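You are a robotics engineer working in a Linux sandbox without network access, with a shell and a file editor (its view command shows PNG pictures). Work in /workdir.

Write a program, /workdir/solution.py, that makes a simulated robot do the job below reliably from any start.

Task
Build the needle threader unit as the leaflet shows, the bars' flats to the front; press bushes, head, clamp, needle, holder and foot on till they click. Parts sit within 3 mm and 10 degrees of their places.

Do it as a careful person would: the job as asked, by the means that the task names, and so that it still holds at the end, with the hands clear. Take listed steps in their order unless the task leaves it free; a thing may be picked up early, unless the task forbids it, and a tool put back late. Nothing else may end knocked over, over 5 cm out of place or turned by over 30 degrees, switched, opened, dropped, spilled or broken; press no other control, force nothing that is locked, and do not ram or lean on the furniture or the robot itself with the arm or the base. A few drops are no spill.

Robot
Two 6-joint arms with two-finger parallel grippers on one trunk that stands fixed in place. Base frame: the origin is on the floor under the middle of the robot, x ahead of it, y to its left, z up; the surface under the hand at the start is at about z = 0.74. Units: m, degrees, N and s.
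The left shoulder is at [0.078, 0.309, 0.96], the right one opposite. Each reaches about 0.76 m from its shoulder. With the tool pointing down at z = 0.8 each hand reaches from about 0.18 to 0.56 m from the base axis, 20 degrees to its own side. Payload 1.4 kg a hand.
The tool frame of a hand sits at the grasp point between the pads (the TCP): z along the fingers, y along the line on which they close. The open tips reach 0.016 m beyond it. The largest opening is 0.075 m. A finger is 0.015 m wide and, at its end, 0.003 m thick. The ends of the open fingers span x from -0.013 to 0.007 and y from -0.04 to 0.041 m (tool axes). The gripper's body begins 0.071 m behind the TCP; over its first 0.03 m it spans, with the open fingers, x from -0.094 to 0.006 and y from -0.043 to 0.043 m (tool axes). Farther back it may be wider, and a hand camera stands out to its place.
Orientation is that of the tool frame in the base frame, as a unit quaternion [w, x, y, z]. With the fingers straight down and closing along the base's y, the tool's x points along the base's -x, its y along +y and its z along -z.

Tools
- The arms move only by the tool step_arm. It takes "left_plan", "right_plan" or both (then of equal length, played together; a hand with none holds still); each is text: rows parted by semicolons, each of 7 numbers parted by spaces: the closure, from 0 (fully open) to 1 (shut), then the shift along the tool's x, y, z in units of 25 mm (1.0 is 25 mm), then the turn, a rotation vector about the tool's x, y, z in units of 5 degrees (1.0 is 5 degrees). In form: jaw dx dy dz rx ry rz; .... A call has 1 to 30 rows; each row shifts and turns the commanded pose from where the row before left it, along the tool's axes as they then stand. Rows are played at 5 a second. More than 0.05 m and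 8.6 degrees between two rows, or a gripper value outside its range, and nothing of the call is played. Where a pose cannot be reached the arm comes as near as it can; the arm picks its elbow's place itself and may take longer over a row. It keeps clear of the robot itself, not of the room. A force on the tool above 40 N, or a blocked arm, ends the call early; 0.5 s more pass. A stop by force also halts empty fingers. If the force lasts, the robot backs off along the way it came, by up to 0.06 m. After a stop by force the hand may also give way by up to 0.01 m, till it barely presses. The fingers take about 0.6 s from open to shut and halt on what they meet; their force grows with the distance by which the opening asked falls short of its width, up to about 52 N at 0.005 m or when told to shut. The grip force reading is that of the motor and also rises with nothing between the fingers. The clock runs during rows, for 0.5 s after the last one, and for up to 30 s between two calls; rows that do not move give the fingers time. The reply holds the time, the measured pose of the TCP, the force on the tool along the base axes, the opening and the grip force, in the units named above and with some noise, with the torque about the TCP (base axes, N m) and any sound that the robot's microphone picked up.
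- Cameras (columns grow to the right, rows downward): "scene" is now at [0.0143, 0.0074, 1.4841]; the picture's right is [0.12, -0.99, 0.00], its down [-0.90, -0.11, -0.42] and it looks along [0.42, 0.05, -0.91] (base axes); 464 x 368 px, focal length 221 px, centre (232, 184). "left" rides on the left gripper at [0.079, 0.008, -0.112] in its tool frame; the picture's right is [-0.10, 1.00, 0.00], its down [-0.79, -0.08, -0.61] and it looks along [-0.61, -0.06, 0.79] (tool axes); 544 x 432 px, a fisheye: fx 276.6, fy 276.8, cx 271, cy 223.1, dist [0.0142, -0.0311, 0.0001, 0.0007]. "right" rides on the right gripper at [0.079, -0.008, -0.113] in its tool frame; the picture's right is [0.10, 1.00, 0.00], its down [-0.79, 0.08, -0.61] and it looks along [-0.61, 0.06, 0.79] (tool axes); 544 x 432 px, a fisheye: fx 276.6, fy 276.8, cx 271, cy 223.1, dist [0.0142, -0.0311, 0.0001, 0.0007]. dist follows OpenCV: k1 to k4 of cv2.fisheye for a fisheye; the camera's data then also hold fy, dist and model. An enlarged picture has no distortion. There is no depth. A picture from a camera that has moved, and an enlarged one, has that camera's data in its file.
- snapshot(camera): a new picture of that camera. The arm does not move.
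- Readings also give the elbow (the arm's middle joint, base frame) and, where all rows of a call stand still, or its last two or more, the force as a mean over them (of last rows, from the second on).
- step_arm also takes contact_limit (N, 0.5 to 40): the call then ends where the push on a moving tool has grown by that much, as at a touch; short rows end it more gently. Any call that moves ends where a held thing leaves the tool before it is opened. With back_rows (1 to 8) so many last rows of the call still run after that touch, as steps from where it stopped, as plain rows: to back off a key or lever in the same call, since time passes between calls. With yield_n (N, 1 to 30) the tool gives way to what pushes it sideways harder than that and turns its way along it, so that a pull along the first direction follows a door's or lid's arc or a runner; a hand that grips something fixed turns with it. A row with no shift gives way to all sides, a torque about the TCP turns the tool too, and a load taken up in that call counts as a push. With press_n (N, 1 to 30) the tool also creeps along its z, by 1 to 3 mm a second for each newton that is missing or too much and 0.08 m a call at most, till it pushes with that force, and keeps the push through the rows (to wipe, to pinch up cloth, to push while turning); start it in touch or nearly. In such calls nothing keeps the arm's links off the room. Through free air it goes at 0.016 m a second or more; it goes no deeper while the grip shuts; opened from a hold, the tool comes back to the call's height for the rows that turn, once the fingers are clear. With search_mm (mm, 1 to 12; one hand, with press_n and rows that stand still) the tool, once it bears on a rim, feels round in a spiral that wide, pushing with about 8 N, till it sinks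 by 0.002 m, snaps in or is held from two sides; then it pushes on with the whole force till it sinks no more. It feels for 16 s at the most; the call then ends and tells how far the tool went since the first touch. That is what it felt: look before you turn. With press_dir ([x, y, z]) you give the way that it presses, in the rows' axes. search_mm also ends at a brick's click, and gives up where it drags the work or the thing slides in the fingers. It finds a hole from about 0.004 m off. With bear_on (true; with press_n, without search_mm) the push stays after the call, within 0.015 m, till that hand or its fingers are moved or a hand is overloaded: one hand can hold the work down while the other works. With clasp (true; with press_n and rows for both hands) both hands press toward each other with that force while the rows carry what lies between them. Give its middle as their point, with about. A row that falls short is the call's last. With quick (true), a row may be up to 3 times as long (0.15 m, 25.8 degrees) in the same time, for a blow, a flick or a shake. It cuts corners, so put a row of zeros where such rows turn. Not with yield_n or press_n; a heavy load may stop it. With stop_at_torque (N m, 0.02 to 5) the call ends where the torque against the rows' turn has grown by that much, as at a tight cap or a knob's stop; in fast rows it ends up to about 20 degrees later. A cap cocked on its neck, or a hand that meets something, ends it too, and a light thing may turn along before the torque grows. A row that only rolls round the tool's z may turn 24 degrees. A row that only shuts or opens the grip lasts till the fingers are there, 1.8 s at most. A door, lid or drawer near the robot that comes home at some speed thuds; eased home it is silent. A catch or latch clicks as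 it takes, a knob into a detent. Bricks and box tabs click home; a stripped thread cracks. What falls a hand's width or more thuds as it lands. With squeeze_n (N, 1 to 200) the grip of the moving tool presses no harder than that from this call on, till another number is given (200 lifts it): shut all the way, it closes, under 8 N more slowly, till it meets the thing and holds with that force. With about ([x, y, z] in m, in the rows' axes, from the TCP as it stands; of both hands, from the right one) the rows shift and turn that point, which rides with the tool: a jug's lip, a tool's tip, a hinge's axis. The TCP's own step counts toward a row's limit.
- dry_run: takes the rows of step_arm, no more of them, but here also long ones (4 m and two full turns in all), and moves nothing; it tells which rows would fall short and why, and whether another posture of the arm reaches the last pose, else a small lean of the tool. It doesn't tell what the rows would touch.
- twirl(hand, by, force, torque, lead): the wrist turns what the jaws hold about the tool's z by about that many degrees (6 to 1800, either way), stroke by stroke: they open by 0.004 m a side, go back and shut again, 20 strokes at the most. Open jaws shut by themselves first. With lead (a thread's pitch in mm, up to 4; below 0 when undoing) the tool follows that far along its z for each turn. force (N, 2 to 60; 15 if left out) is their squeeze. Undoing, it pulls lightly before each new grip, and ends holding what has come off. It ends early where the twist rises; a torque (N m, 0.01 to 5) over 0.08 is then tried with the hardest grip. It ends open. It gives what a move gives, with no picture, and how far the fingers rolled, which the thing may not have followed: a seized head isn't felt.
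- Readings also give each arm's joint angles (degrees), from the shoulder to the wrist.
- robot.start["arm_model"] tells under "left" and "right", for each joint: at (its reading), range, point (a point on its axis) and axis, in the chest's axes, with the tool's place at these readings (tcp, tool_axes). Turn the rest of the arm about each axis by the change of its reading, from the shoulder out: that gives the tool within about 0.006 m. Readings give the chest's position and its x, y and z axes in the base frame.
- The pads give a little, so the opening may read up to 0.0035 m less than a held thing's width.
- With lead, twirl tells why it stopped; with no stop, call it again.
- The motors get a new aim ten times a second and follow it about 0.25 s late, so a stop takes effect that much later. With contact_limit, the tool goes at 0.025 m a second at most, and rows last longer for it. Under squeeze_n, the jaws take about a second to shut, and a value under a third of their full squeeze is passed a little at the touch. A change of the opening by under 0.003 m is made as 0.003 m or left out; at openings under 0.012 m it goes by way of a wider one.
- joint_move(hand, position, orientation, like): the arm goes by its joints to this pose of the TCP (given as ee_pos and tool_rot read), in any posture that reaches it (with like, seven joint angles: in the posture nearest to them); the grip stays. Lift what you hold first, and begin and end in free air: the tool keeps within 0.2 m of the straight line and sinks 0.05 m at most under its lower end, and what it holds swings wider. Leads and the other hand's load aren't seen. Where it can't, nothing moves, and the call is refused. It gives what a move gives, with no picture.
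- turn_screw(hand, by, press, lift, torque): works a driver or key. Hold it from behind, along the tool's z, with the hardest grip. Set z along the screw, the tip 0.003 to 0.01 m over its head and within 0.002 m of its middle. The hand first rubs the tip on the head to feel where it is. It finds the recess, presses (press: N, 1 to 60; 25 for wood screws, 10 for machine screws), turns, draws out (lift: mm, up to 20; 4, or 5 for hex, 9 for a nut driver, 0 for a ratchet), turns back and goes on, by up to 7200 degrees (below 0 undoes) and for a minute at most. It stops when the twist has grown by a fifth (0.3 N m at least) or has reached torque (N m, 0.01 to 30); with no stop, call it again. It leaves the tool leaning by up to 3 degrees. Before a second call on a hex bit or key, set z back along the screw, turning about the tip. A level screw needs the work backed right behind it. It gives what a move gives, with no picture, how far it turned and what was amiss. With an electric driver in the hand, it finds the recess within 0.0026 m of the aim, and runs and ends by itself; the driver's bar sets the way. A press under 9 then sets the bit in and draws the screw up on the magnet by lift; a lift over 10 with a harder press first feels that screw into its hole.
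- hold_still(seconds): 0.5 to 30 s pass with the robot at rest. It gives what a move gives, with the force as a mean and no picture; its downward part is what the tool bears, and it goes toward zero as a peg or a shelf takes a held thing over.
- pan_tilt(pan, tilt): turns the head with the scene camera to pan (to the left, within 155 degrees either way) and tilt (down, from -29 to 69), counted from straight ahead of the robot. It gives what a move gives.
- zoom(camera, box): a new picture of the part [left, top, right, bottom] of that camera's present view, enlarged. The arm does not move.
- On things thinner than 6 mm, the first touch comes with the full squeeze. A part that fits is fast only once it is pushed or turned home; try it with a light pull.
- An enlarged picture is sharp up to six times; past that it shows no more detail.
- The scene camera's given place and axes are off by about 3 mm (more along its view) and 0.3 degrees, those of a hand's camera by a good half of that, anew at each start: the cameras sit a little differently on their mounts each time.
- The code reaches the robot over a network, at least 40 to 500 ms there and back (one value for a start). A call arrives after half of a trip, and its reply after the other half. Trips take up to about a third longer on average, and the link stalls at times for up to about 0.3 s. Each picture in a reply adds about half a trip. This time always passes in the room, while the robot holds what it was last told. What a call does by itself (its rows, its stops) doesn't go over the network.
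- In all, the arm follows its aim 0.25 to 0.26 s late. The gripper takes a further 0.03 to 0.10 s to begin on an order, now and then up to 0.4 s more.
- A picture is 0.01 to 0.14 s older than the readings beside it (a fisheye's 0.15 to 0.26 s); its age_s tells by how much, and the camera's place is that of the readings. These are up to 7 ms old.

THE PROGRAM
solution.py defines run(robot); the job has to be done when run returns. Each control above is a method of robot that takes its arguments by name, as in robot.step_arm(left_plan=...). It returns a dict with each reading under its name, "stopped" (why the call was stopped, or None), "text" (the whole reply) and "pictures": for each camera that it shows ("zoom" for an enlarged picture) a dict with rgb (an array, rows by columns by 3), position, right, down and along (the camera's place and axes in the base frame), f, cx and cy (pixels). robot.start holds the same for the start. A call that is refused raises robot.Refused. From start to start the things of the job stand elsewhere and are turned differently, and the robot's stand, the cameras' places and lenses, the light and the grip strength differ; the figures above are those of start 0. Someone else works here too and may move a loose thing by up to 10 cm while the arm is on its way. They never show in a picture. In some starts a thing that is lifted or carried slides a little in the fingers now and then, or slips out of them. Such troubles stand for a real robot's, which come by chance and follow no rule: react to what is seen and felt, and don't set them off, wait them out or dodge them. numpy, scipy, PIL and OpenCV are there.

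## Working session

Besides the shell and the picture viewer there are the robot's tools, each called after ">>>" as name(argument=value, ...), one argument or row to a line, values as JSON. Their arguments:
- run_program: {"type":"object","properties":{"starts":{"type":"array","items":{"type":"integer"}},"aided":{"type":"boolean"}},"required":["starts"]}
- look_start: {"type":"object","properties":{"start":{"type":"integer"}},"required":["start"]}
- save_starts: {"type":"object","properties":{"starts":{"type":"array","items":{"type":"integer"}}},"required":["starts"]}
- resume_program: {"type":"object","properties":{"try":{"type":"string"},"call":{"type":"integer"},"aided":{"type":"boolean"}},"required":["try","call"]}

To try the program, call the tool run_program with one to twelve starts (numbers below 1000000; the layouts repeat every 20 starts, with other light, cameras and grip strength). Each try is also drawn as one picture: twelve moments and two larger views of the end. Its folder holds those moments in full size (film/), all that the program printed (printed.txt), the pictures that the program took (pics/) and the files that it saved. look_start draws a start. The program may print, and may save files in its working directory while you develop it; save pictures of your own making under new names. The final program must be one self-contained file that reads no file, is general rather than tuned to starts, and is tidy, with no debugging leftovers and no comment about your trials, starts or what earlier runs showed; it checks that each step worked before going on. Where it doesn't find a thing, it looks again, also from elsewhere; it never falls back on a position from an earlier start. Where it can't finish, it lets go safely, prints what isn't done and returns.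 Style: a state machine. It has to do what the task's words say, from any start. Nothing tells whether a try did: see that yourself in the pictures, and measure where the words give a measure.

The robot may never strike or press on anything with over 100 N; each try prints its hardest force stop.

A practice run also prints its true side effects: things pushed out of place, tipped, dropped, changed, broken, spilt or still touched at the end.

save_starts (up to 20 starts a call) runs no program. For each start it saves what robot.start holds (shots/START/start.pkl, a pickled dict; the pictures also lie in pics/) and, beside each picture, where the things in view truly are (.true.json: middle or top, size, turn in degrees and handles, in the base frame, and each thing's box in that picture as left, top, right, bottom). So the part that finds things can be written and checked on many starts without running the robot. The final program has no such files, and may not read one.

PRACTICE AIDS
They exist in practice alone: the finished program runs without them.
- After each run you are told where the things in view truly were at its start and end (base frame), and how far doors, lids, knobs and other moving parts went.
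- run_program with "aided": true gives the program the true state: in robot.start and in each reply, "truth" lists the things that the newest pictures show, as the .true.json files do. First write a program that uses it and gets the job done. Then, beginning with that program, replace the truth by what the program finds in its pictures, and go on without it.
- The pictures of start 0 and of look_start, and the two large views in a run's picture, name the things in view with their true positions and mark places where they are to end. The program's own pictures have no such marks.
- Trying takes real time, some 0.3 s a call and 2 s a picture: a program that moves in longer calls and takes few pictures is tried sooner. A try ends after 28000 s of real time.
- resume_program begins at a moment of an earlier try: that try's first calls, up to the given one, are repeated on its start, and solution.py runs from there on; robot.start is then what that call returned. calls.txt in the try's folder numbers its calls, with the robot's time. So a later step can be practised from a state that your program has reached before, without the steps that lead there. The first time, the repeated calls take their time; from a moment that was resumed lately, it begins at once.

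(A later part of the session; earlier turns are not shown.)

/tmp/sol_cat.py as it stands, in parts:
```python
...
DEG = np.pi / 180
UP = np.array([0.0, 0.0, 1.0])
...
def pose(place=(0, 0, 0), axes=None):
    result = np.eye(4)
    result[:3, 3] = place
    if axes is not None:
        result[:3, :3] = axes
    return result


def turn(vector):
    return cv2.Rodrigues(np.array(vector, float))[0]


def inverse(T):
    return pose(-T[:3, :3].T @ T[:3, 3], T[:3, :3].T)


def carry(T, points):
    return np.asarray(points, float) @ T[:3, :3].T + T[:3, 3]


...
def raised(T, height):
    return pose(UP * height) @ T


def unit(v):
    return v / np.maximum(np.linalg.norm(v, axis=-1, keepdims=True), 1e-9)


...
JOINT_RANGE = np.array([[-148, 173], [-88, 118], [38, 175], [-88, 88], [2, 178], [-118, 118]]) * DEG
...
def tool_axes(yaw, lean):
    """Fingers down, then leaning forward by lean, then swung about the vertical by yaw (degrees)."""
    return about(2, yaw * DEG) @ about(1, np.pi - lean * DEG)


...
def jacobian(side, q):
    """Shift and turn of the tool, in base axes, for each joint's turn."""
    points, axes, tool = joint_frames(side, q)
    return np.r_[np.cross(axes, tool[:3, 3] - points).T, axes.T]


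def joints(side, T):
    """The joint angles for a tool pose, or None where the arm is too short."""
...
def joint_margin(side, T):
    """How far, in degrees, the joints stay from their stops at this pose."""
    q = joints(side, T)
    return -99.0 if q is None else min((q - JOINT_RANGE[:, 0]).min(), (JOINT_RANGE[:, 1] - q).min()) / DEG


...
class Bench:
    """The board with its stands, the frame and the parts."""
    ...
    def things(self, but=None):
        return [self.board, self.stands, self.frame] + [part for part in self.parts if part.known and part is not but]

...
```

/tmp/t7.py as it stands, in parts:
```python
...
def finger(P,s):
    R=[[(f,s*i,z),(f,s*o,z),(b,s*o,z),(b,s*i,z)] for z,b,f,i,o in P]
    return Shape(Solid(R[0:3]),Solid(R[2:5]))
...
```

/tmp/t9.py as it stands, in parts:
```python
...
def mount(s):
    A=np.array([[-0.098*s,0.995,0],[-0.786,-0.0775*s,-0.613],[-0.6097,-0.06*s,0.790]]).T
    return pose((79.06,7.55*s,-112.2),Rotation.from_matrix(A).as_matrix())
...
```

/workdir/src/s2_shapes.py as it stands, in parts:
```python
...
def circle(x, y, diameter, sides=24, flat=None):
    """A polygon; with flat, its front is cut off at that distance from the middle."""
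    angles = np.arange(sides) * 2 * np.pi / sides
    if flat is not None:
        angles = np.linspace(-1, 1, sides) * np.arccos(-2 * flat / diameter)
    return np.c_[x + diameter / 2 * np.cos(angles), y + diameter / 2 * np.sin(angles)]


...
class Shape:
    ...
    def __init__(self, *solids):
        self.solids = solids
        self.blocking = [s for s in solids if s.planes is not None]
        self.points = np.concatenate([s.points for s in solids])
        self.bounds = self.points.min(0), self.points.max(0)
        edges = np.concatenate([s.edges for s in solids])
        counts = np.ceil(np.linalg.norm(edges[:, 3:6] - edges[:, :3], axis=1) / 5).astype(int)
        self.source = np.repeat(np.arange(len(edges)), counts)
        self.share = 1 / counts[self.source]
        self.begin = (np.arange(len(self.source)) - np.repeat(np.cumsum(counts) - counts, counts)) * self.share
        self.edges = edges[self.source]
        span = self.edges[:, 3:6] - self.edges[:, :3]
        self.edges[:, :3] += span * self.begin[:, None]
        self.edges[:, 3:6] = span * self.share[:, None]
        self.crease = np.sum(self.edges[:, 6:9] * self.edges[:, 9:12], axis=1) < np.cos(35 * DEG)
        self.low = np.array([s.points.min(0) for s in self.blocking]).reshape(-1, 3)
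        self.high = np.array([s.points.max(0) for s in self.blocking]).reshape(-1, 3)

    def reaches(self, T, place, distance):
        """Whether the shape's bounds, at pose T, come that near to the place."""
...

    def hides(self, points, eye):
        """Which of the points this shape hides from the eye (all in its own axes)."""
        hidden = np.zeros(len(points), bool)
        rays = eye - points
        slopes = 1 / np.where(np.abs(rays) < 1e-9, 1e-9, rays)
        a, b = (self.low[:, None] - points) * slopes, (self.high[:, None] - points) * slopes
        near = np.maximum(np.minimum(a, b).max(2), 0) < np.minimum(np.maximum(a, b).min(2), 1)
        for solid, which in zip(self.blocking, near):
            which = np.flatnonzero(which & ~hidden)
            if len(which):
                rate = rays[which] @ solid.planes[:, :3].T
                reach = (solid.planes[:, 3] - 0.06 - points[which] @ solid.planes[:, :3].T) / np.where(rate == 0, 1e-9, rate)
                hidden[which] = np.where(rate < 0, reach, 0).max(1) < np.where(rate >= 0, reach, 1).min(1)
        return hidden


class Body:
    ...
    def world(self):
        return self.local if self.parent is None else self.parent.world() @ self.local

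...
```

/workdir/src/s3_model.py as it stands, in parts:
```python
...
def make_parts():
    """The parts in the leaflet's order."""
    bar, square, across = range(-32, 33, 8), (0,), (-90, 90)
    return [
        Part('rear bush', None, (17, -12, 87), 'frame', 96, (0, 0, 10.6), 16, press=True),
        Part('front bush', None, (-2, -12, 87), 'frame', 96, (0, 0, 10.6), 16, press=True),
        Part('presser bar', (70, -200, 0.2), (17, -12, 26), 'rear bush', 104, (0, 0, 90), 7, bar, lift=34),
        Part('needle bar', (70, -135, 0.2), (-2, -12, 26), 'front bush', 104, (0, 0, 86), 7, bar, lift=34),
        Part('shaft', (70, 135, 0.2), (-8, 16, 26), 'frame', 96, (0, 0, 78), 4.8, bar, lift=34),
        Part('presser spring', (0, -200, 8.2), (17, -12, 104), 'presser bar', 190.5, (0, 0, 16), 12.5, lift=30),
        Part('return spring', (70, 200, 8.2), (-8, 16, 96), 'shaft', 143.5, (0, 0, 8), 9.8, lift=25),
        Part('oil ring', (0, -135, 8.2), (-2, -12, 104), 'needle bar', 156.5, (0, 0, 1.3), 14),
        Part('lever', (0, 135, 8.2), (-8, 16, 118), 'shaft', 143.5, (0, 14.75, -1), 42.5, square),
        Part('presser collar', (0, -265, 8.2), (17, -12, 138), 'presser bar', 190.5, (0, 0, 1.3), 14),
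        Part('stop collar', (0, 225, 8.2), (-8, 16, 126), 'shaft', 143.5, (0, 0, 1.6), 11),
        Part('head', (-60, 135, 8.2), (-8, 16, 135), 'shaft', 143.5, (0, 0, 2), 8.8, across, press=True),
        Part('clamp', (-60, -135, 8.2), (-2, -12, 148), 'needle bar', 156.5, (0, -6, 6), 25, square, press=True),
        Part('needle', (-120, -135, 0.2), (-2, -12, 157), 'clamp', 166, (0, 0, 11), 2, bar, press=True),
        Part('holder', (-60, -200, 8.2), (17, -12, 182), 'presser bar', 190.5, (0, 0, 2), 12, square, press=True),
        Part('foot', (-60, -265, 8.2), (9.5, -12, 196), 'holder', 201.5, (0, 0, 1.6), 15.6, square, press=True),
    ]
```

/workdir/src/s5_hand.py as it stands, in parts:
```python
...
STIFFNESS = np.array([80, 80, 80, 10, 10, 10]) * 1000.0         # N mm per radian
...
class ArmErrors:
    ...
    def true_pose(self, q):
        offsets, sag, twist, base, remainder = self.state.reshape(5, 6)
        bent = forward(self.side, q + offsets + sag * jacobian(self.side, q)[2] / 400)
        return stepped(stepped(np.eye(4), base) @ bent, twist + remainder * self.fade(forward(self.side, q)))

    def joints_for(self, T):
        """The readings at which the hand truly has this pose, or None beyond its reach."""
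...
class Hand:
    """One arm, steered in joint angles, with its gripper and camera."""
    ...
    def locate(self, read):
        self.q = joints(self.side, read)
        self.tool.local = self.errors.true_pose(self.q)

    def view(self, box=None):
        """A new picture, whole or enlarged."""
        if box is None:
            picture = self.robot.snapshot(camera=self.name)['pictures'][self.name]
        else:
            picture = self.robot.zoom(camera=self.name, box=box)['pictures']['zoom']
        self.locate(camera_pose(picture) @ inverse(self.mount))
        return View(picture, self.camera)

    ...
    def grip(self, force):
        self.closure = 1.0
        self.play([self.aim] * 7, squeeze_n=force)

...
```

View /tmp/a.png

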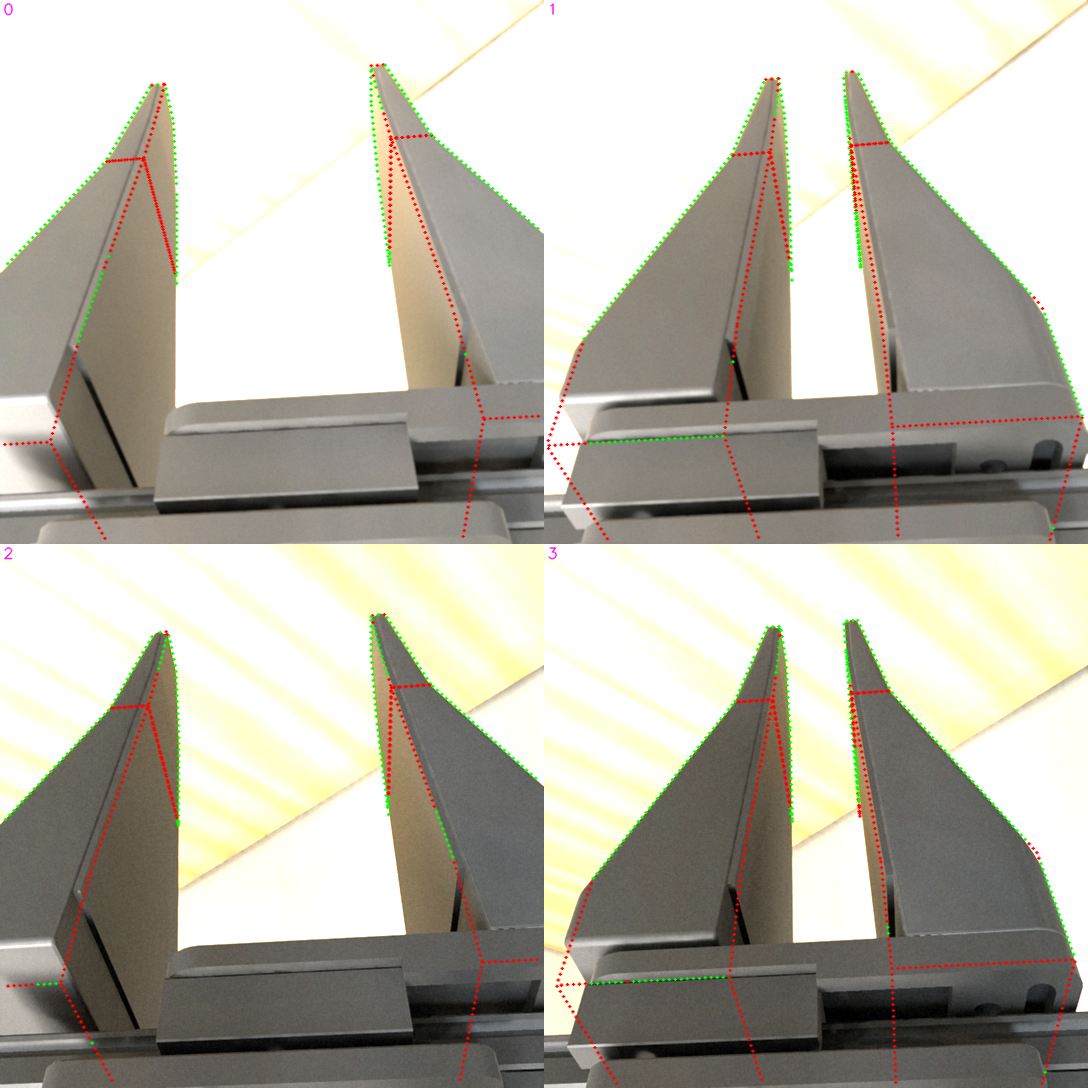

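```bash
cd /workdir && python3 - <<'E'
import re
p='src/s2_shapes.py'; s=open(p).read()
s=s.replace('''        self.high = np.array([s.points.max(0) for s in self.blocking]).reshape(-1, 3)
''','''        self.high = np.array([s.points.max(0) for s in self.blocking]).reshape(-1, 3)
        self.dots = self.edges[np.unique(np.round(self.edges[:, :3] / 1.2), axis=0, return_index=True)[1], :3]
''')
s=s.replace('''    def hides(self, points, eye):''','''    def distance(self, points, limit):
        """About how far the nearest of the points is from the solids, up to the limit."""
        points = points[np.all((points > self.bounds[0] - limit) & (points < self.bounds[1] + limit), axis=1)]
        near = np.all((points > self.low[:, None] - limit) & (points < self.high[:, None] + limit), axis=2)
        return min([limit] + [(points[which] @ solid.planes[:, :3].T - solid.planes[:, 3]).max(1).min()
                              for solid, which in zip(self.blocking, near) if which.any()])

    def gap(self, other, T, limit):
        """The room, up to the limit, between this shape and another one whose pose in these axes is T."""
        middle = carry(T, (other.bounds[0] + other.bounds[1]) / 2)
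        half = np.abs(T[:3, :3]) @ (other.bounds[1] - other.bounds[0]) / 2 + limit
        if np.any((middle - half > self.bounds[1]) | (middle + half < self.bounds[0])):
            return limit
        return min(self.distance(carry(T, other.dots), limit), other.distance(carry(inverse(T), self.dots), limit))

    def hides(self, points, eye):''')
open(p,'w').write(s)
E
cat > src/s7_plan.py <<'E'


# ---------------------------------------------------------------- planning grips and routes

STAND_OFF = 40.0
PUSH = 27.0


def backed(T, distance):
    """The tool drawn back along its fingers."""
    return T @ pose((0, 0, -distance))


def grip_pose(part, yaw, lean):
    """The tool's pose, in the part's axes, for a grip from that direction."""
    axes = tool_axes(yaw, lean)
    place = part.grip - axes @ [5.4 - 4.2 * max(0, 1 - lean / 30), 0, 15.5]
    place[2] = part.grip[2] - min(axes[2] @ [x, 0, 15.5] for x in (-3.6, 6.2))
    return pose(place, axes)


class Space:
    """The room that the things on the bench leave to a hand."""

    def __init__(self, bench, but=None):
        self.bodies = bench.things(but)[1:] + [bench.room, bench.plate]
        self.frames = [inverse(body.world()) for body in self.bodies]

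    def room(self, hand, T, opening, limit, held=None):
        """The least room round the hand at pose T; the palm is given some more than the fingers."""
        pieces = [(finger.shape, T @ pose((0, sign * opening / 2, 0)), 0) for finger, sign in zip(hand.fingers, (1, -1))]
        pieces += [(hand.tool.shape, T, 5)] + ([(held.shape, T @ held.local, 0)] if held else [])
        return min(body.shape.gap(shape, back @ place, limit + extra) - extra
                   for shape, place, extra in pieces for body, back in zip(self.bodies, self.frames))

    def hidden(self, eye, place):
        """The share of the surroundings of a place that is hidden from the eye."""
        points = place + np.c_[circle(0, 0, 8, 8), np.ones(8)]
        return np.any([body.shape.hides(carry(back, points), carry(back, eye)) for body, back in zip(self.bodies, self.frames)], axis=0).mean()

    def route(self, hand, goal, opening, held=None):
        """Joint angles to pass on a free way to the goal, or None."""
        ends = hand.tool.local, goal
        last = hand.errors.joints_for(goal)
        if last is None:
            return None
        rooms = [min(self.room(hand, T, opening, 25, held) - 1.5, 16) for T in ends]

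        def free(path):
            for start, end in zip([hand.q] + path, path):
                for q in np.linspace(start, end, int(np.abs(end - start).max() / (1.5 * DEG)) + 2)[1:]:
                    T = hand.errors.true_pose(q)
                    need = min(22, *(room + 0.25 * np.linalg.norm(T[:3, 3] - E[:3, 3]) for room, E in zip(rooms, ends)))
                    if self.room(hand, T, opening, need + 1, held) < need:
                        return False
            return True

        def over(T, height, inward):
            place = T[:3, 3] + unit(np.r_[60 - T[0, 3], 300 * hand.side - T[1, 3], 0]) * inward
            for lean in (0, 12, 24, 36, -12, -24):
                via = pose((*place[:2], max(height, place[2])), turn(np.cross(unit(T[:3, 3] - [60, 300 * hand.side, 0]), UP) * lean * DEG) @ T[:3, :3])
                if hand.margin(via) > 3:
                    return [hand.errors.joints_for(via)]
            return []

        if free([last]):
            return [last]
        for height in np.arange(min(T[2, 3] for T in ends) + 35, 1150, 35):
            for inward in (0, 60):
                first, second = (over(T, height, inward) if inward or height > T[2, 3] + 10 else [] for T in ends)
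                for path in (first, second, first + second):
                    if path and free(path + [last]):
                        return path + [last]
        return None


class Station:
    """A grip on a part at one end of its journey, with what speaks against it."""

    def __init__(self, hand, part, place, grip, rise, pressed):
        self.hand, self.part, self.place, self.grip, self.rise = hand, part, place, grip, rise
        self.tool, self.opening, self.checked = place @ grip, None, False
        margin = min(hand.margin(T) for T in (self.tool, backed(self.tool, STAND_OFF), raised(self.tool, rise)))
        self.cost = np.inf
        if margin > 3:
            q = hand.errors.joints_for(self.tool)
            strain = -PUSH * jacobian(hand.side, q)[2] / STIFFNESS * pressed
            if np.all((q + strain > JOINT_RANGE[:, 0] + 2 * DEG) & (q + strain < JOINT_RANGE[:, 1] - 2 * DEG)):
                self.cost = (4 * np.exp(-(margin - 3) / 7) + ((q[4] - np.pi / 2) / DEG / 50) ** 2 + (q[5] / DEG / 80) ** 2
                             + np.sum((strain[3:] / (12 * DEG)) ** 2) + np.linalg.norm(self.tool[:2, 3] - [60, 300 * hand.side]) / 400)

    def check(self, space):
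        """Adds what the neighbours have against it: the fingers' play and the camera's view."""
        if self.checked:
            return
        self.checked, hand, width = True, self.hand, self.part.width
        for play in (14, 10, 7):
            opening = max(width + play, 13)
            if all(space.room(hand, backed(self.tool, d), opening + 2 + d / 10, 2) > 0.6 + d / 15 for d in (0, 4, 9, 15, 22, 30, STAND_OFF)):
                break
        else:
            self.cost = np.inf
            return
        if any(space.room(hand, raised(self.tool, h), width, 2) < 0.6 + min(h / 10, 1) for h in np.r_[np.arange(0, self.rise, 6), self.rise]):
            self.cost = np.inf
            return
        self.opening = opening
        watched = raised(self.tool, self.rise), self.tool
        self.cost += (14 - play) / 3 + 4 * sum(space.hidden(carry(T, hand.mount[:3, 3]), carry(T @ inverse(self.grip), self.part.grip)) for T in watched)


def plan_transfer(bench, hands, part):
    """The best pair of stations for taking the part from where it is to its seat, or None."""
    space = Space(bench, part)
    start, seat = part.world(), bench.frame.world() @ part.seat
    if part.yaws is None:
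        start_yaw = np.arctan2(start[1, 0], start[0, 0]) / DEG
    pairs = []
    for hand in hands:
        for lean in range(5, 56, 5):
            picks, places = ([Station(hand, part, T, grip_pose(part, yaw, lean), rise, pressed) for yaw in part.yaws or range(-180, 180, 15)]
                             for T, rise, pressed in ((start, part.lift, False), (seat, part.entry - part.seat[2, 3] + 12, part.press)))
            combined = zip(picks, places) if part.yaws else ((a, b) for a in picks if a.cost < np.inf for b in places)
            pairs += [(((lean - 25) / 18) ** 2, a, b) for a, b in combined if a.cost + b.cost < np.inf]
    while pairs:
        extra, pick, place = min(pairs, key=lambda pair: pair[0] + pair[1].cost + pair[2].cost)
        if pick.checked and place.checked:
            return pick, place
        (place if pick.checked else pick).check(space)
        pairs = [pair for pair in pairs if pair[1].cost + pair[2].cost < np.inf]
    return None
E
python3 - <<'E'
p='/workdir/src/s5_hand.py'; s=open(p).read()
s=s.replace('''    def view(self, box=None):''','''    def margin(self, T):
        """How far, in degrees, the joints stay from their stops when the hand has this pose."""
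        return joint_margin(self.side, T @ self.misread)

    def view(self, box=None):''')
s=s.replace('''        self.tool.local = self.errors.true_pose(self.q)
''','''        self.tool.local = self.errors.true_pose(self.q)
        self.misread = inverse(self.tool.local) @ read
''')
open(p,'w').write(s)
p='/workdir/src/s7_plan.py'; s=open(p).read()
s=s.replace('''    if part.yaws is None:
        start_yaw = np.arctan2(start[1, 0], start[0, 0]) / DEG
''','')
open(p,'w').write(s)
E
cat > /tmp/t2.py <<'E'
import sys; sys.path.insert(0,'/workdir/dev')
from ld import *
class R: pass
for no in map(int,sys.argv[1:]):
    r=R(); r.start=pickle.load(open(f'shots/{no}/start.pkl','rb'))
    th=json.load(open(f'shots/{no}/pics/000_scene.true.json'))['things']
    b=Bench(r); H=[Hand(r,'left'),Hand(r,'right')]
    sh=[t for t in th if t['name']=='threader shaft'][0]
    b.board.local=pose(np.r_[np.array(sh['centre'][:2])*1000-[70,135],753])
    bs=[t for t in th if t['name']=='bronze bush']
    for p,t in zip(b.parts,bs):
        p.parent=None; p.local=pose(np.r_[np.array(t['centre'][:2])*1000,t['foot_top_z'][0]*1000+.2]); p.known=True
    print('layout',no,b.board.local[:3,3],[p.local[:3,3] for p in b.parts[:2]])
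    for p in b.parts:
        t0=time.time(); pl=plan_transfer(b,H,p)
        if pl is None: print('  ',p.name,'NONE',round(time.time()-t0,1))
        else:
            a,c=pl; f=lambda T:(round(np.degrees(np.arctan2(-T[0,1],T[1,1]))),round(np.degrees(np.arccos(-T[2,2]))))
            print('  ',p.name,a.hand.name,f(a.tool),f(c.tool),a.opening-p.width,c.opening-p.width,round(a.cost,1),round(c.cost,1),round(time.time()-t0,1))
        p.parent=b.frame; p.local=p.seat
E
export OMP_NUM_THREADS=1; python3 /tmp/t2.py 0 4
```

```text
layout 0 [350.   5. 753.] [array([452. , -88. , 753.2]), array([453. ,  95. , 753.2])]
   rear bush NONE 2.3
   front bush NONE 2.3
   presser bar NONE 2.2
   needle bar NONE 2.9
   shaft NONE 2.8
   presser spring NONE 4.1
   return spring NONE 3.8
   oil ring NONE 6.0
   lever NONE 0.5
   presser collar NONE 3.6
   stop collar NONE 4.3
   head NONE 0.4
   clamp NONE 0.2
   needle NONE 1.2
   holder NONE 0.1
   foot NONE 0.0
layout 4 [500. 105. 753.] [array([550. , 357. , 753.2]), array([403. ,   9. , 753.2])]
   rear bush NONE 2.7
   front bush NONE 5.6
   presser bar NONE 0.6
   needle bar NONE 1.0
   shaft NONE 1.7
   presser spring NONE 1.9
   return spring NONE 2.5
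   oil ring NONE 2.7
   lever NONE 0.2
   presser collar NONE 1.4
   stop collar NONE 3.1
   head NONE 0.2
   clamp NONE 0.3
   needle NONE 2.3
   holder NONE 0.2
   foot NONE 0.1
```

```bash
cd /workdir && sed -i 's|opening + 2 + d / 10, 2) > 0.6|opening + 2 + d / 10, 4) > 0.6|' src/s7_plan.py && export OMP_NUM_THREADS=1; python3 /tmp/t2.py 0 4
```

```text
layout 0 [350.   5. 753.] [array([452. , -88. , 753.2]), array([453. ,  95. , 753.2])]
   rear bush right (30, 10) (45, 10) 14 14 1.1 1.2 0.7
   front bush left (-30, 15) (-15, 15) 14 14 1.1 1.3 0.7
   presser bar right (32, 25) (32, 25) 14 14 1.0 1.1 0.3
   needle bar right (16, 35) (16, 35) 14 14 1.0 1.3 0.7
   shaft right (32, 50) (32, 50) 14.0 14.0 1.6 1.2 2.3
   presser spring right (15, 15) (30, 15) 14.0 14.0 0.8 3.2 1.7
   return spring left (-15, 30) (-90, 30) 14.0 14.0 0.9 3.5 1.7
   oil ring right (30, 35) (15, 35) 14 14 1.0 2.3 2.0
   lever left (0, 30) (0, 30) 14.0 14.0 1.1 2.5 0.2
   presser collar right (15, 25) (15, 25) 14 14 0.8 2.3 1.1
   stop collar left (-15, 25) (-45, 25) 14 14 0.8 1.5 1.0
   head right (90, 20) (90, 20) 14.0 14.0 1.4 2.2 0.2
   clamp right (0, 10) (0, 10) 14 14 0.9 2.6 0.1
   needle NONE 1.2
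   holder right (0, 10) (0, 10) 14 14 0.8 5.2 0.1
   foot NONE 0.0
layout 4 [500. 105. 753.] [array([550. , 357. , 753.2]), array([403. ,   9. , 753.2])]
   rear bush left (0, 20) (-30, 20) 14 14 1.3 1.7 0.4
   front bush left (-45, 20) (-15, 20) 14 14 1.1 1.6 0.5
   presser bar right (32, 50) (32, 50) 14 14 1.4 1.7 0.2
   needle bar left (-32, 40) (-32, 40) 14 14 2.0 1.2 0.2
   shaft left (32, 50) (32, 50) 14.0 14.0 1.9 2.5 2.2
   presser spring left (-45, 35) (0, 35) 14.0 14.0 1.7 5.0 1.3
   return spring left (0, 30) (-90, 30) 14.0 14.0 1.3 4.7 1.4
   oil ring left (-30, 35) (0, 35) 14 14 1.4 2.9 1.4
   lever left (0, 30) (0, 30) 14.0 14.0 1.1 2.3 0.2
   presser collar left (-45, 40) (-15, 40) 14 14 2.9 3.3 0.9
   stop collar left (0, 25) (-45, 25) 14 14 1.1 1.8 0.9
   head left (-90, 25) (-90, 25) 14.0 14.0 2.4 3.7 0.1
   clamp left (0, 25) (0, 25) 14 14 1.7 2.5 0.1
   needle left (-32, 25) (-32, 25) 14 14 1.2 2.0 0.3
   holder left (0, 30) (0, 30) 14 14 2.2 3.1 0.1
   foot left (0, 45) (0, 45) 14.000000000000002 14.000000000000002 3.4 5.7 0.1
```

```bash
cd /workdir && cat > /tmp/t3.py <<'E'
import sys; sys.path.insert(0,'/workdir/dev')
from ld import *
class R: pass
no=int(sys.argv[1]); name=sys.argv[2]
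r=R(); r.start=pickle.load(open(f'shots/{no}/start.pkl','rb'))
th=json.load(open(f'shots/{no}/pics/000_scene.true.json'))['things']
b=Bench(r); H=[Hand(r,'left'),Hand(r,'right')]
sh=[t for t in th if t['name']=='threader shaft'][0]
b.board.local=pose(np.r_[np.array(sh['centre'][:2])*1000-[70,135],753])
for p in b.parts:
    if p.name==name: break
    p.parent=b.frame; p.local=p.seat; p.known=True
sp=Space(b,p)
def worst(h,T,op):
    pieces=[('f',f.shape,T@pose((0,s*op/2,0))) for f,s in zip(h.fingers,(1,-1))]+[('palm',h.tool.shape,T)]
    return min((round(bd.shape.gap(s,bk@pl,20)-(5 if n=='palm' else 0),1),n,bd.name) for n,s,pl in pieces for bd,bk in zip(sp.bodies,sp.frames))
for h in H:
  for yaw in eval(sys.argv[3]):
    for lean in range(-5,60,10):
        g=grip_pose(p,yaw,lean); out=[]
        for T,rise in ((p.world(),p.lift),(b.frame.world()@p.seat,p.entry-p.seat[2,3]+12)):
            T=T@g; q=joints(h.side,T)
            out+=[None if q is None else (q/DEG).round().astype(int),[round(h.margin(X)) for X in (T,backed(T,40),raised(T,rise))],worst(h,T,p.width+10),worst(h,backed(T,40),p.width+10)]
        print(h.name[0],yaw,lean,*out)
E
export OMP_NUM_THREADS=1; python3 /tmp/t3.py 0 foot "[0]"; python3 /tmp/t3.py 0 needle "[0,32]" | grep ^r; python3 -c "
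import json
print([(k,[round(c*1000) for c in t['centre'][:2]]) for k in range(20) for t in json.load(open(f'/workdir/shots/{k}/pics/000_scene.true.json'))['things'] if t['name']=='head frame'])"
```

```text
l 0 -5 None [-99, -99, -99] (np.float64(6.3), 'f', 'stands') (15, 'palm', 'clamp') None [-99, -99, -99] (np.float64(6.8), 'f', 'holder') (15, 'palm', 'clamp')
l 0 5 None [-99, -99, -99] (np.float64(6.3), 'f', 'stands') (15, 'palm', 'clamp') [-43  43  48  86  87 -43] [2, -12, -3] (np.float64(6.8), 'f', 'holder') (15, 'palm', 'clamp')
l 0 15 None [-99, -99, -99] (np.float64(-5.3), 'palm', 'plate') (np.float64(12.1), 'palm', 'plate') [-46  33  64  73  79 -45] [15, 6, 11] (np.float64(6.8), 'f', 'holder') (15, 'palm', 'clamp')
l 0 25 None [-99, -99, -99] (np.float64(-21.3), 'palm', 'plate') (np.float64(-12.2), 'palm', 'plate') [-49  25  76  61  71 -46] [27, 19, 23] (np.float64(6.8), 'f', 'holder') (15, 'palm', 'clamp')
l 0 35 None [-99, -99, -99] (np.float64(-21.4), 'palm', 'plate') (np.float64(-20.9), 'palm', 'plate') [-52  19  88  50  63 -47] [38, 30, 34] (np.float64(6.8), 'f', 'holder') (15, 'palm', 'clamp')
l 0 45 None [-99, -99, -99] (np.float64(-20.5), 'palm', 'plate') (np.float64(-21.8), 'palm', 'plate') [-56  14  98  39  54 -47] [49, 41, 45] (np.float64(6.8), 'f', 'holder') (15, 'palm', 'clamp')
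l 0 55 None [-99, -99, -99] (np.float64(-20.4), 'palm', 'plate') (np.float64(-21.4), 'palm', 'plate') [-60  10 108  26  45 -45] [43, 40, 43] (np.float64(6.8), 'f', 'holder') (15, 'palm', 'clamp')
r 0 -5 [  8  24 127  34  89   8] [48, 45, 49] (np.float64(6.3), 'f', 'stands') (15, 'palm', 'clamp') [39 53 32 99 87 39] [-11, -99, -99] (np.float64(6.8), 'f', 'holder') (15, 'palm', 'clamp')
r 0 5 [  9  16 137  22  91   9] [38, 40, 39] (np.float64(6.3), 'f', 'stands') (15, 'palm', 'clamp') [42 40 54 83 93 42] [5, -7, 0] (np.float64(6.8), 'f', 'holder') (15, 'palm', 'clamp')
r 0 15 [ 10   8 147  10  93  10] [28, 29, 29] (np.float64(-5.3), 'palm', 'plate') (np.float64(12.1), 'palm', 'plate') [ 45  30  68  71 100  44] [17, 8, 13] (np.float64(6.8), 'f', 'holder') (15, 'palm', 'clamp')
r 0 25 [ 11   2 158  -4  95  10] [17, 18, 19] (np.float64(-21.3), 'palm', 'plate') (np.float64(-12.2), 'palm', 'plate') [ 48  23  80  60 108  45] [28, 20, 24] (np.float64(6.8), 'f', 'holder') (15, 'palm', 'clamp')
r 0 35 [ 14  -2 168 -20  98  11] [7, 7, 9] (np.float64(-21.4), 'palm', 'plate') (np.float64(-20.9), 'palm', 'plate') [ 51  16  91  49 117  46] [39, 31, 35] (np.float64(6.8), 'f', 'holder') (15, 'palm', 'clamp')
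r 0 45 [ 16   1 178 -43 101  12] [-3, -4, -1] (np.float64(-20.5), 'palm', 'plate') (np.float64(-21.8), 'palm', 'plate') [ 55  11 101  37 125  45] [51, 42, 47] (np.float64(6.8), 'f', 'holder') (15, 'palm', 'clamp')
r 0 55 [ 20  34 186 -93 106  12] [-11, -15, -11] (np.float64(-20.4), 'palm', 'plate') (np.float64(-21.4), 'palm', 'plate') [ 59   8 111  24 134  43] [44, 41, 44] (np.float64(6.8), 'f', 'holder') (15, 'palm', 'clamp')
r 0 -5 [ 36  23 129  32  87  36] [46, 46, 47] (np.float64(3.0), 'f', 'stands') (15, 'palm', 'clamp') [40 46 51 87 87 40] [1, -12, -4] (np.float64(2.1), 'f', 'clamp') (15, 'palm', 'clamp')
r 0 5 [ 40  16 137  23  93  40] [38, 41, 39] (np.float64(-5.8), 'palm', 'plate') (15, 'palm', 'clamp') [43 36 66 74 93 43] [14, 4, 9] (np.float64(2.1), 'f', 'clamp') (15, 'palm', 'clamp')
r 0 15 [ 45  10 144  15 101  44] [31, 33, 32] (np.float64(-21.4), 'palm', 'plate') (np.float64(13.5), 'palm', 'plate') [ 46  28  78  63 101  45] [25, 16, 20] (np.float64(2.0), 'f', 'clamp') (15, 'palm', 'clamp')
r 0 25 [ 51   6 151   7 109  48] [24, 26, 25] (np.float64(-21.1), 'palm', 'plate') (np.float64(-10.8), 'palm', 'plate') [ 49  21  89  53 109  46] [35, 27, 31] (np.float64(2.1), 'f', 'clamp') (15, 'palm', 'clamp')
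r 0 35 [ 58   4 157  -1 119  53] [18, 20, 19] (np.float64(-21.2), 'palm', 'plate') (np.float64(-21.7), 'palm', 'plate') [ 53  16  99  42 117  47] [46, 37, 41] (np.float64(2.1), 'f', 'clamp') (15, 'palm', 'clamp')
r 0 45 [ 66   6 162 -10 130  58] [13, 16, 15] (np.float64(-21.4), 'palm', 'plate') (np.float64(-21.7), 'palm', 'plate') [ 56  12 108  31 126  47] [52, 48, 52] (np.float64(2.1), 'f', 'clamp') (15, 'palm', 'clamp')
r 0 55 [ 74  12 164 -18 142  63] [11, 14, 11] (np.float64(-21.8), 'palm', 'plate') (np.float64(-21.6), 'palm', 'plate') [ 60   9 117  19 135  45] [43, 40, 43] (np.float64(1.8), 'f', 'clamp') (15, 'palm', 'clamp')
r 32 -5 [ 42  25 125  35  89  10] [50, 44, 49] (np.float64(3.0), 'f', 'stands') (15, 'palm', 'clamp') [44 52 40 93 89 12] [-5, -99, -13] (np.float64(-3.1), 'f', 'presser bar') (15, 'palm', 'clamp')
r 32 5 [ 44  17 136  23  91  12] [39, 42, 41] (np.float64(-5.8), 'palm', 'plate') (15, 'palm', 'clamp') [45 38 63 74 91 13] [14, 5, 9] (np.float64(-2.6), 'f', 'presser bar') (15, 'palm', 'clamp')
r 32 15 [ 45   9 146  11  93  13] [29, 31, 31] (np.float64(-21.4), 'palm', 'plate') (np.float64(4.0), 'palm', 'plate') [46 27 80 58 93 13] [30, 22, 25] (np.float64(-1.1), 'f', 'presser bar') (15, 'palm', 'clamp')
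r 32 25 [ 47   3 156  -3  96  14] [19, 20, 21] (np.float64(-21.1), 'palm', 'plate') (np.float64(-10.8), 'palm', 'plate') [47 17 95 43 96 13] [45, 37, 40] (np.float64(0.3), 'f', 'presser bar') (15, 'palm', 'clamp')
r 32 35 [ 50  -1 166 -18 100  15] [9, 9, 11] (np.float64(-21.6), 'palm', 'plate') (np.float64(-21.7), 'palm', 'plate') [ 48   9 108  28  99  13] [60, 53, 55] (np.float64(2.0), 'f', 'clamp') (15, 'palm', 'clamp')
r 32 45 [ 53   2 175 -40 105  15] [0, -2, 1] (np.float64(-21.7), 'palm', 'plate') (np.float64(-21.7), 'palm', 'plate') [ 49   3 121  13 102  12] [54, 53, 58] (np.float64(1.8), 'f', 'clamp') (15, 'palm', 'clamp')
r 32 55 [ 57  25 183 -81 111  15] [-8, -13, -8] (np.float64(-23.5), 'palm', 'plate') (np.float64(-24.5), 'palm', 'plate') [ 51  -2 133  -4 105  11] [42, 40, 46] (np.float64(1.9), 'f', 'clamp') (15, 'palm', 'clamp')
[(0, [350, 5]), (1, [400, 105]), (2, [450, 55]), (3, [350, -45]), (4, [500, 105]), (5, [400, 5]), (6, [400, 105]), (7, [450, 5]), (9, [350, -45]), (10, [450, 105]), (12, [450, 5]), (14, [400, 155]), (15, [350, 5]), (16, [400, -45]), (17, [350, -45]), (19, [500, 155])]
```

```bash
cd /workdir && python3 - <<'E'
p='/workdir/src/s7_plan.py'; s=open(p).read()
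s=s.replace('''def backed(T, distance):
    """The tool drawn back along its fingers."""
    return T @ pose((0, 0, -distance))


''','')
s=s.replace('''        margin = min(hand.margin(T) for T in (self.tool, backed(self.tool, STAND_OFF), raised(self.tool, rise)))
        self.cost = np.inf
        if margin > 3:
''','''        self.cost = np.inf
        margin = min(hand.margin(T) for T in (self.tool, raised(self.tool, rise)))
        if margin > 3:
            ways = -self.tool[:3, 2], self.tool[:3, :3] @ [0.8, 0, -0.6]
            self.way_out = next((way for way in ways if hand.margin(pose(way * STAND_OFF) @ self.tool) > 3 and way[2] > 0.3), None)
        if margin > 3 and self.way_out is not None:
''')
s=s.replace('''    def check(self, space):''','''    def backed(self, T, distance):
        return pose(self.way_out * distance) @ T

    def check(self, space):''')
s=s.replace("space.room(hand, backed(self.tool, d)","space.room(hand, self.backed(self.tool, d)")
s=s.replace("for lean in range(5, 56, 5):","for lean in (0, 4, 8, 12, 16, 20, 25, 30, 35, 40, 45, 50):")
open(p,'w').write(s)
p='/workdir/src/s3_model.py'; s=open(p).read()
s=s.replace("(0, 0, 11), 2, bar, press=True)","(0, 0, 11), 2, (*bar, *across), press=True)")
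s=s.replace("(0, 0, 78), 4.8","(0, 0, 92), 4.8")
open(p,'w').write(s)
p='/tmp/t2.py'; s=open(p).read()
s=s.replace("print('  ',p.name,'NONE',round(time.time()-t0,1))","print(' ',p.name,'NONE',end=';')")
s=s.replace("print('  ',p.name,a.hand.name,f(a.tool),f(c.tool),a.opening-p.width,c.opening-p.width,round(a.cost,1),round(c.cost,1),round(time.time()-t0,1))","print(' ',''.join(w[:2] for w in p.name.split()),a.hand.name[0],f'{f(a.tool)[0]}>{f(c.tool)[0]}/{f(a.tool)[1]}',f'{a.cost+c.cost:.0f}',end=';')")
s=s.replace("print('layout'","print('\\nlayout'")
open(p,'w').write(s)
E
export OMP_NUM_THREADS=1; (python3 /tmp/t2.py 0 1 2 3 > /tmp/o1 &  python3 /tmp/t2.py 4 9 14 19 7 > /tmp/o2; wait); cat /tmp/o1 /tmp/o2
```

```text
layout 0 [350.   5. 753.] [array([452. , -88. , 753.2]), array([453. ,  95. , 753.2])]
  rebu r 30>45/12 2;  frbu l -30>-15/16 2;  prba r 32>32/25 2;  neba r 16>16/35 2;  sh l -8>-8/30 4;  prsp r 15>30/16 4;  resp l -15>-90/30 4;  oiri r 30>15/35 3;  le l 0>0/30 4;  prco r 15>15/25 3;  stco l -15>-45/25 2;  he r 90>90/20 4;  cl r 0>0/8 3;  ne r 90>90/20 3;  ho r 0>0/8 5;  fo r 0>0/8 6;
layout 1 [400. 105. 753.] [array([474. , 376. , 753.2]), array([496. , 277. , 753.2])]
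  rebu l 15>-30/20 2;  frbu l 45>-15/12 3;  prba l -32>-32/35 3;  neba l -16>-16/35 3;  sh l -8>-8/30 3;  prsp l -45>-15/20 5;  resp l 0>-90/30 5;  oiri r 45>15/35 4;  le l 0>0/30 3;  prco l -60>-15/30 4;  stco l 0>-45/25 2;  he l -90>-90/25 5;  cl l 0>0/20 4;  ne l -90>-90/20 3;  ho l 0>0/20 4;  fo l 0>0/25 6;
layout 2 [450.  55. 753.] [array([574. , 284. , 753.2]), array([379. , 267. , 753.2])]
  rebu l 0>-30/20 3;  frbu l 0>-15/20 2;  prba r 32>32/35 3;  neba r 16>16/35 3;  sh l -8>-8/30 4;  prsp l -45>0/35 7;  resp l 0>-90/30 5;  oiri r 30>15/35 4;  le l 0>0/30 3;  prco r 15>30/35 4;  stco l 0>-45/25 3;  he l -90>-90/25 5;  cl l 0>0/20 4;  ne l -32>-32/25 3;  ho l 0>0/30 6;  fo r 0>0/40 6;
layout 3 [350. -45. 753.] [array([418. ,  56. , 753.2]), array([458. , 168. , 753.2])]
  rebu l -45>45/0 5;  frbu l -15>-15/20 3;  prba r 24>24/25 2;  neba r 16>16/35 2;  sh l -8>-8/30 4;  prsp r 15>30/16 4;  resp l -15>-90/30 5;  oiri r 30>15/35 3;  le l 0>0/30 4;  prco r 0>15/25 3;  stco l -15>-45/25 2;  he r 90>90/20 3;  cl r 0>0/8 3;  ne r 90>90/16 3;  ho r 0>0/8 4;  fo r 0>0/8 4;
layout 4 [500. 105. 753.] [array([550. , 357. , 753.2]), array([403. ,   9. , 753.2])]
  rebu l 0>-30/20 3;  frbu l -45>-15/20 3;  prba r 32>32/50 3;  neba l -32>-32/40 3;  sh l -8>-8/30 4;  prsp l -45>0/35 7;  resp l 0>-90/30 6;  oiri l -30>0/35 4;  le l 0>0/30 3;  prco l -45>-15/40 6;  stco l 0>-45/25 3;  he l -90>-90/25 6;  cl l 0>0/25 4;  ne l -32>-32/25 3;  ho l 0>0/30 5;  fo l 0>0/45 9;
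layout 9 [350. -45. 753.] [array([ 237. , -256. ,  753.2]), array([267. ,   9. , 753.2])]
  rebu r 75>45/16 3;  frbu r 60>15/20 2;  prba r 24>24/25 2;  neba r 16>16/35 2;  sh l -8>-8/30 4;  prsp r 15>30/16 4;  resp l -15>-90/30 5;  oiri r 30>15/35 3;  le l 0>0/30 4;  prco r 0>15/25 3;  stco l -15>-45/25 2;  he r 90>90/20 3;  cl r 0>0/8 3;  ne r 90>90/16 3;  ho r 0>0/8 4;  fo r 0>0/8 4;
layout 14 [400. 155. 753.] [array([312. , 349. , 753.2]), array([305. , 387. , 753.2])]
  rebu l 15>-30/16 2;  frbu l 15>-15/16 2;  prba l -32>-32/30 2;  neba l -16>-16/35 2;  sh l -8>-8/30 3;  prsp l -45>-30/16 4;  resp l 15>-90/30 5;  oiri l -45>0/35 4;  le l 0>0/30 3;  prco l -45>-15/25 3;  stco l 15>-45/25 2;  he l -90>-90/25 5;  cl l 0>0/20 3;  ne l -90>-90/20 3;  ho l 0>0/20 4;  fo l 0>0/20 4;
layout 19 [500. 155. 753.] [array([617. , 342. , 753.2]), array([347. , 312. , 753.2])]
  rebu l -15>-15/25 4;  frbu l 0>-15/20 2;  prba l -32>-32/45 3;  neba l -24>-24/40 3;  sh l -8>-8/30 4;  prsp l -45>0/30 6;  resp l 0>-90/30 6;  oiri l -30>0/35 4;  le l 0>0/30 3;  prco l -45>-15/35 5;  stco l 15>-45/25 3;  he l -90>-90/25 6;  cl l 0>0/20 4;  ne l -16>-16/20 3;  ho l 0>0/25 4;  fo l 0>0/30 6;
layout 7 [450.   5. 753.] [array([306. , 222. , 753.2]), array([289. ,  58. , 753.2])]
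  rebu l -30>-30/20 3;  frbu l -45>-15/20 3;  prba r 24>24/30 3;  neba r 16>16/35 3;  sh l -8>-8/30 4;  prsp r 15>0/30 7;  resp l -15>-90/30 5;  oiri r 30>15/35 3;  le l 0>0/30 4;  prco r 0>15/30 4;  stco l -15>-45/25 3;  he l -90>-90/25 5;  cl r 0>0/25 4;  ne r 24>24/25 3;  ho r 0>0/30 4;  fo r 0>0/30 5;
```

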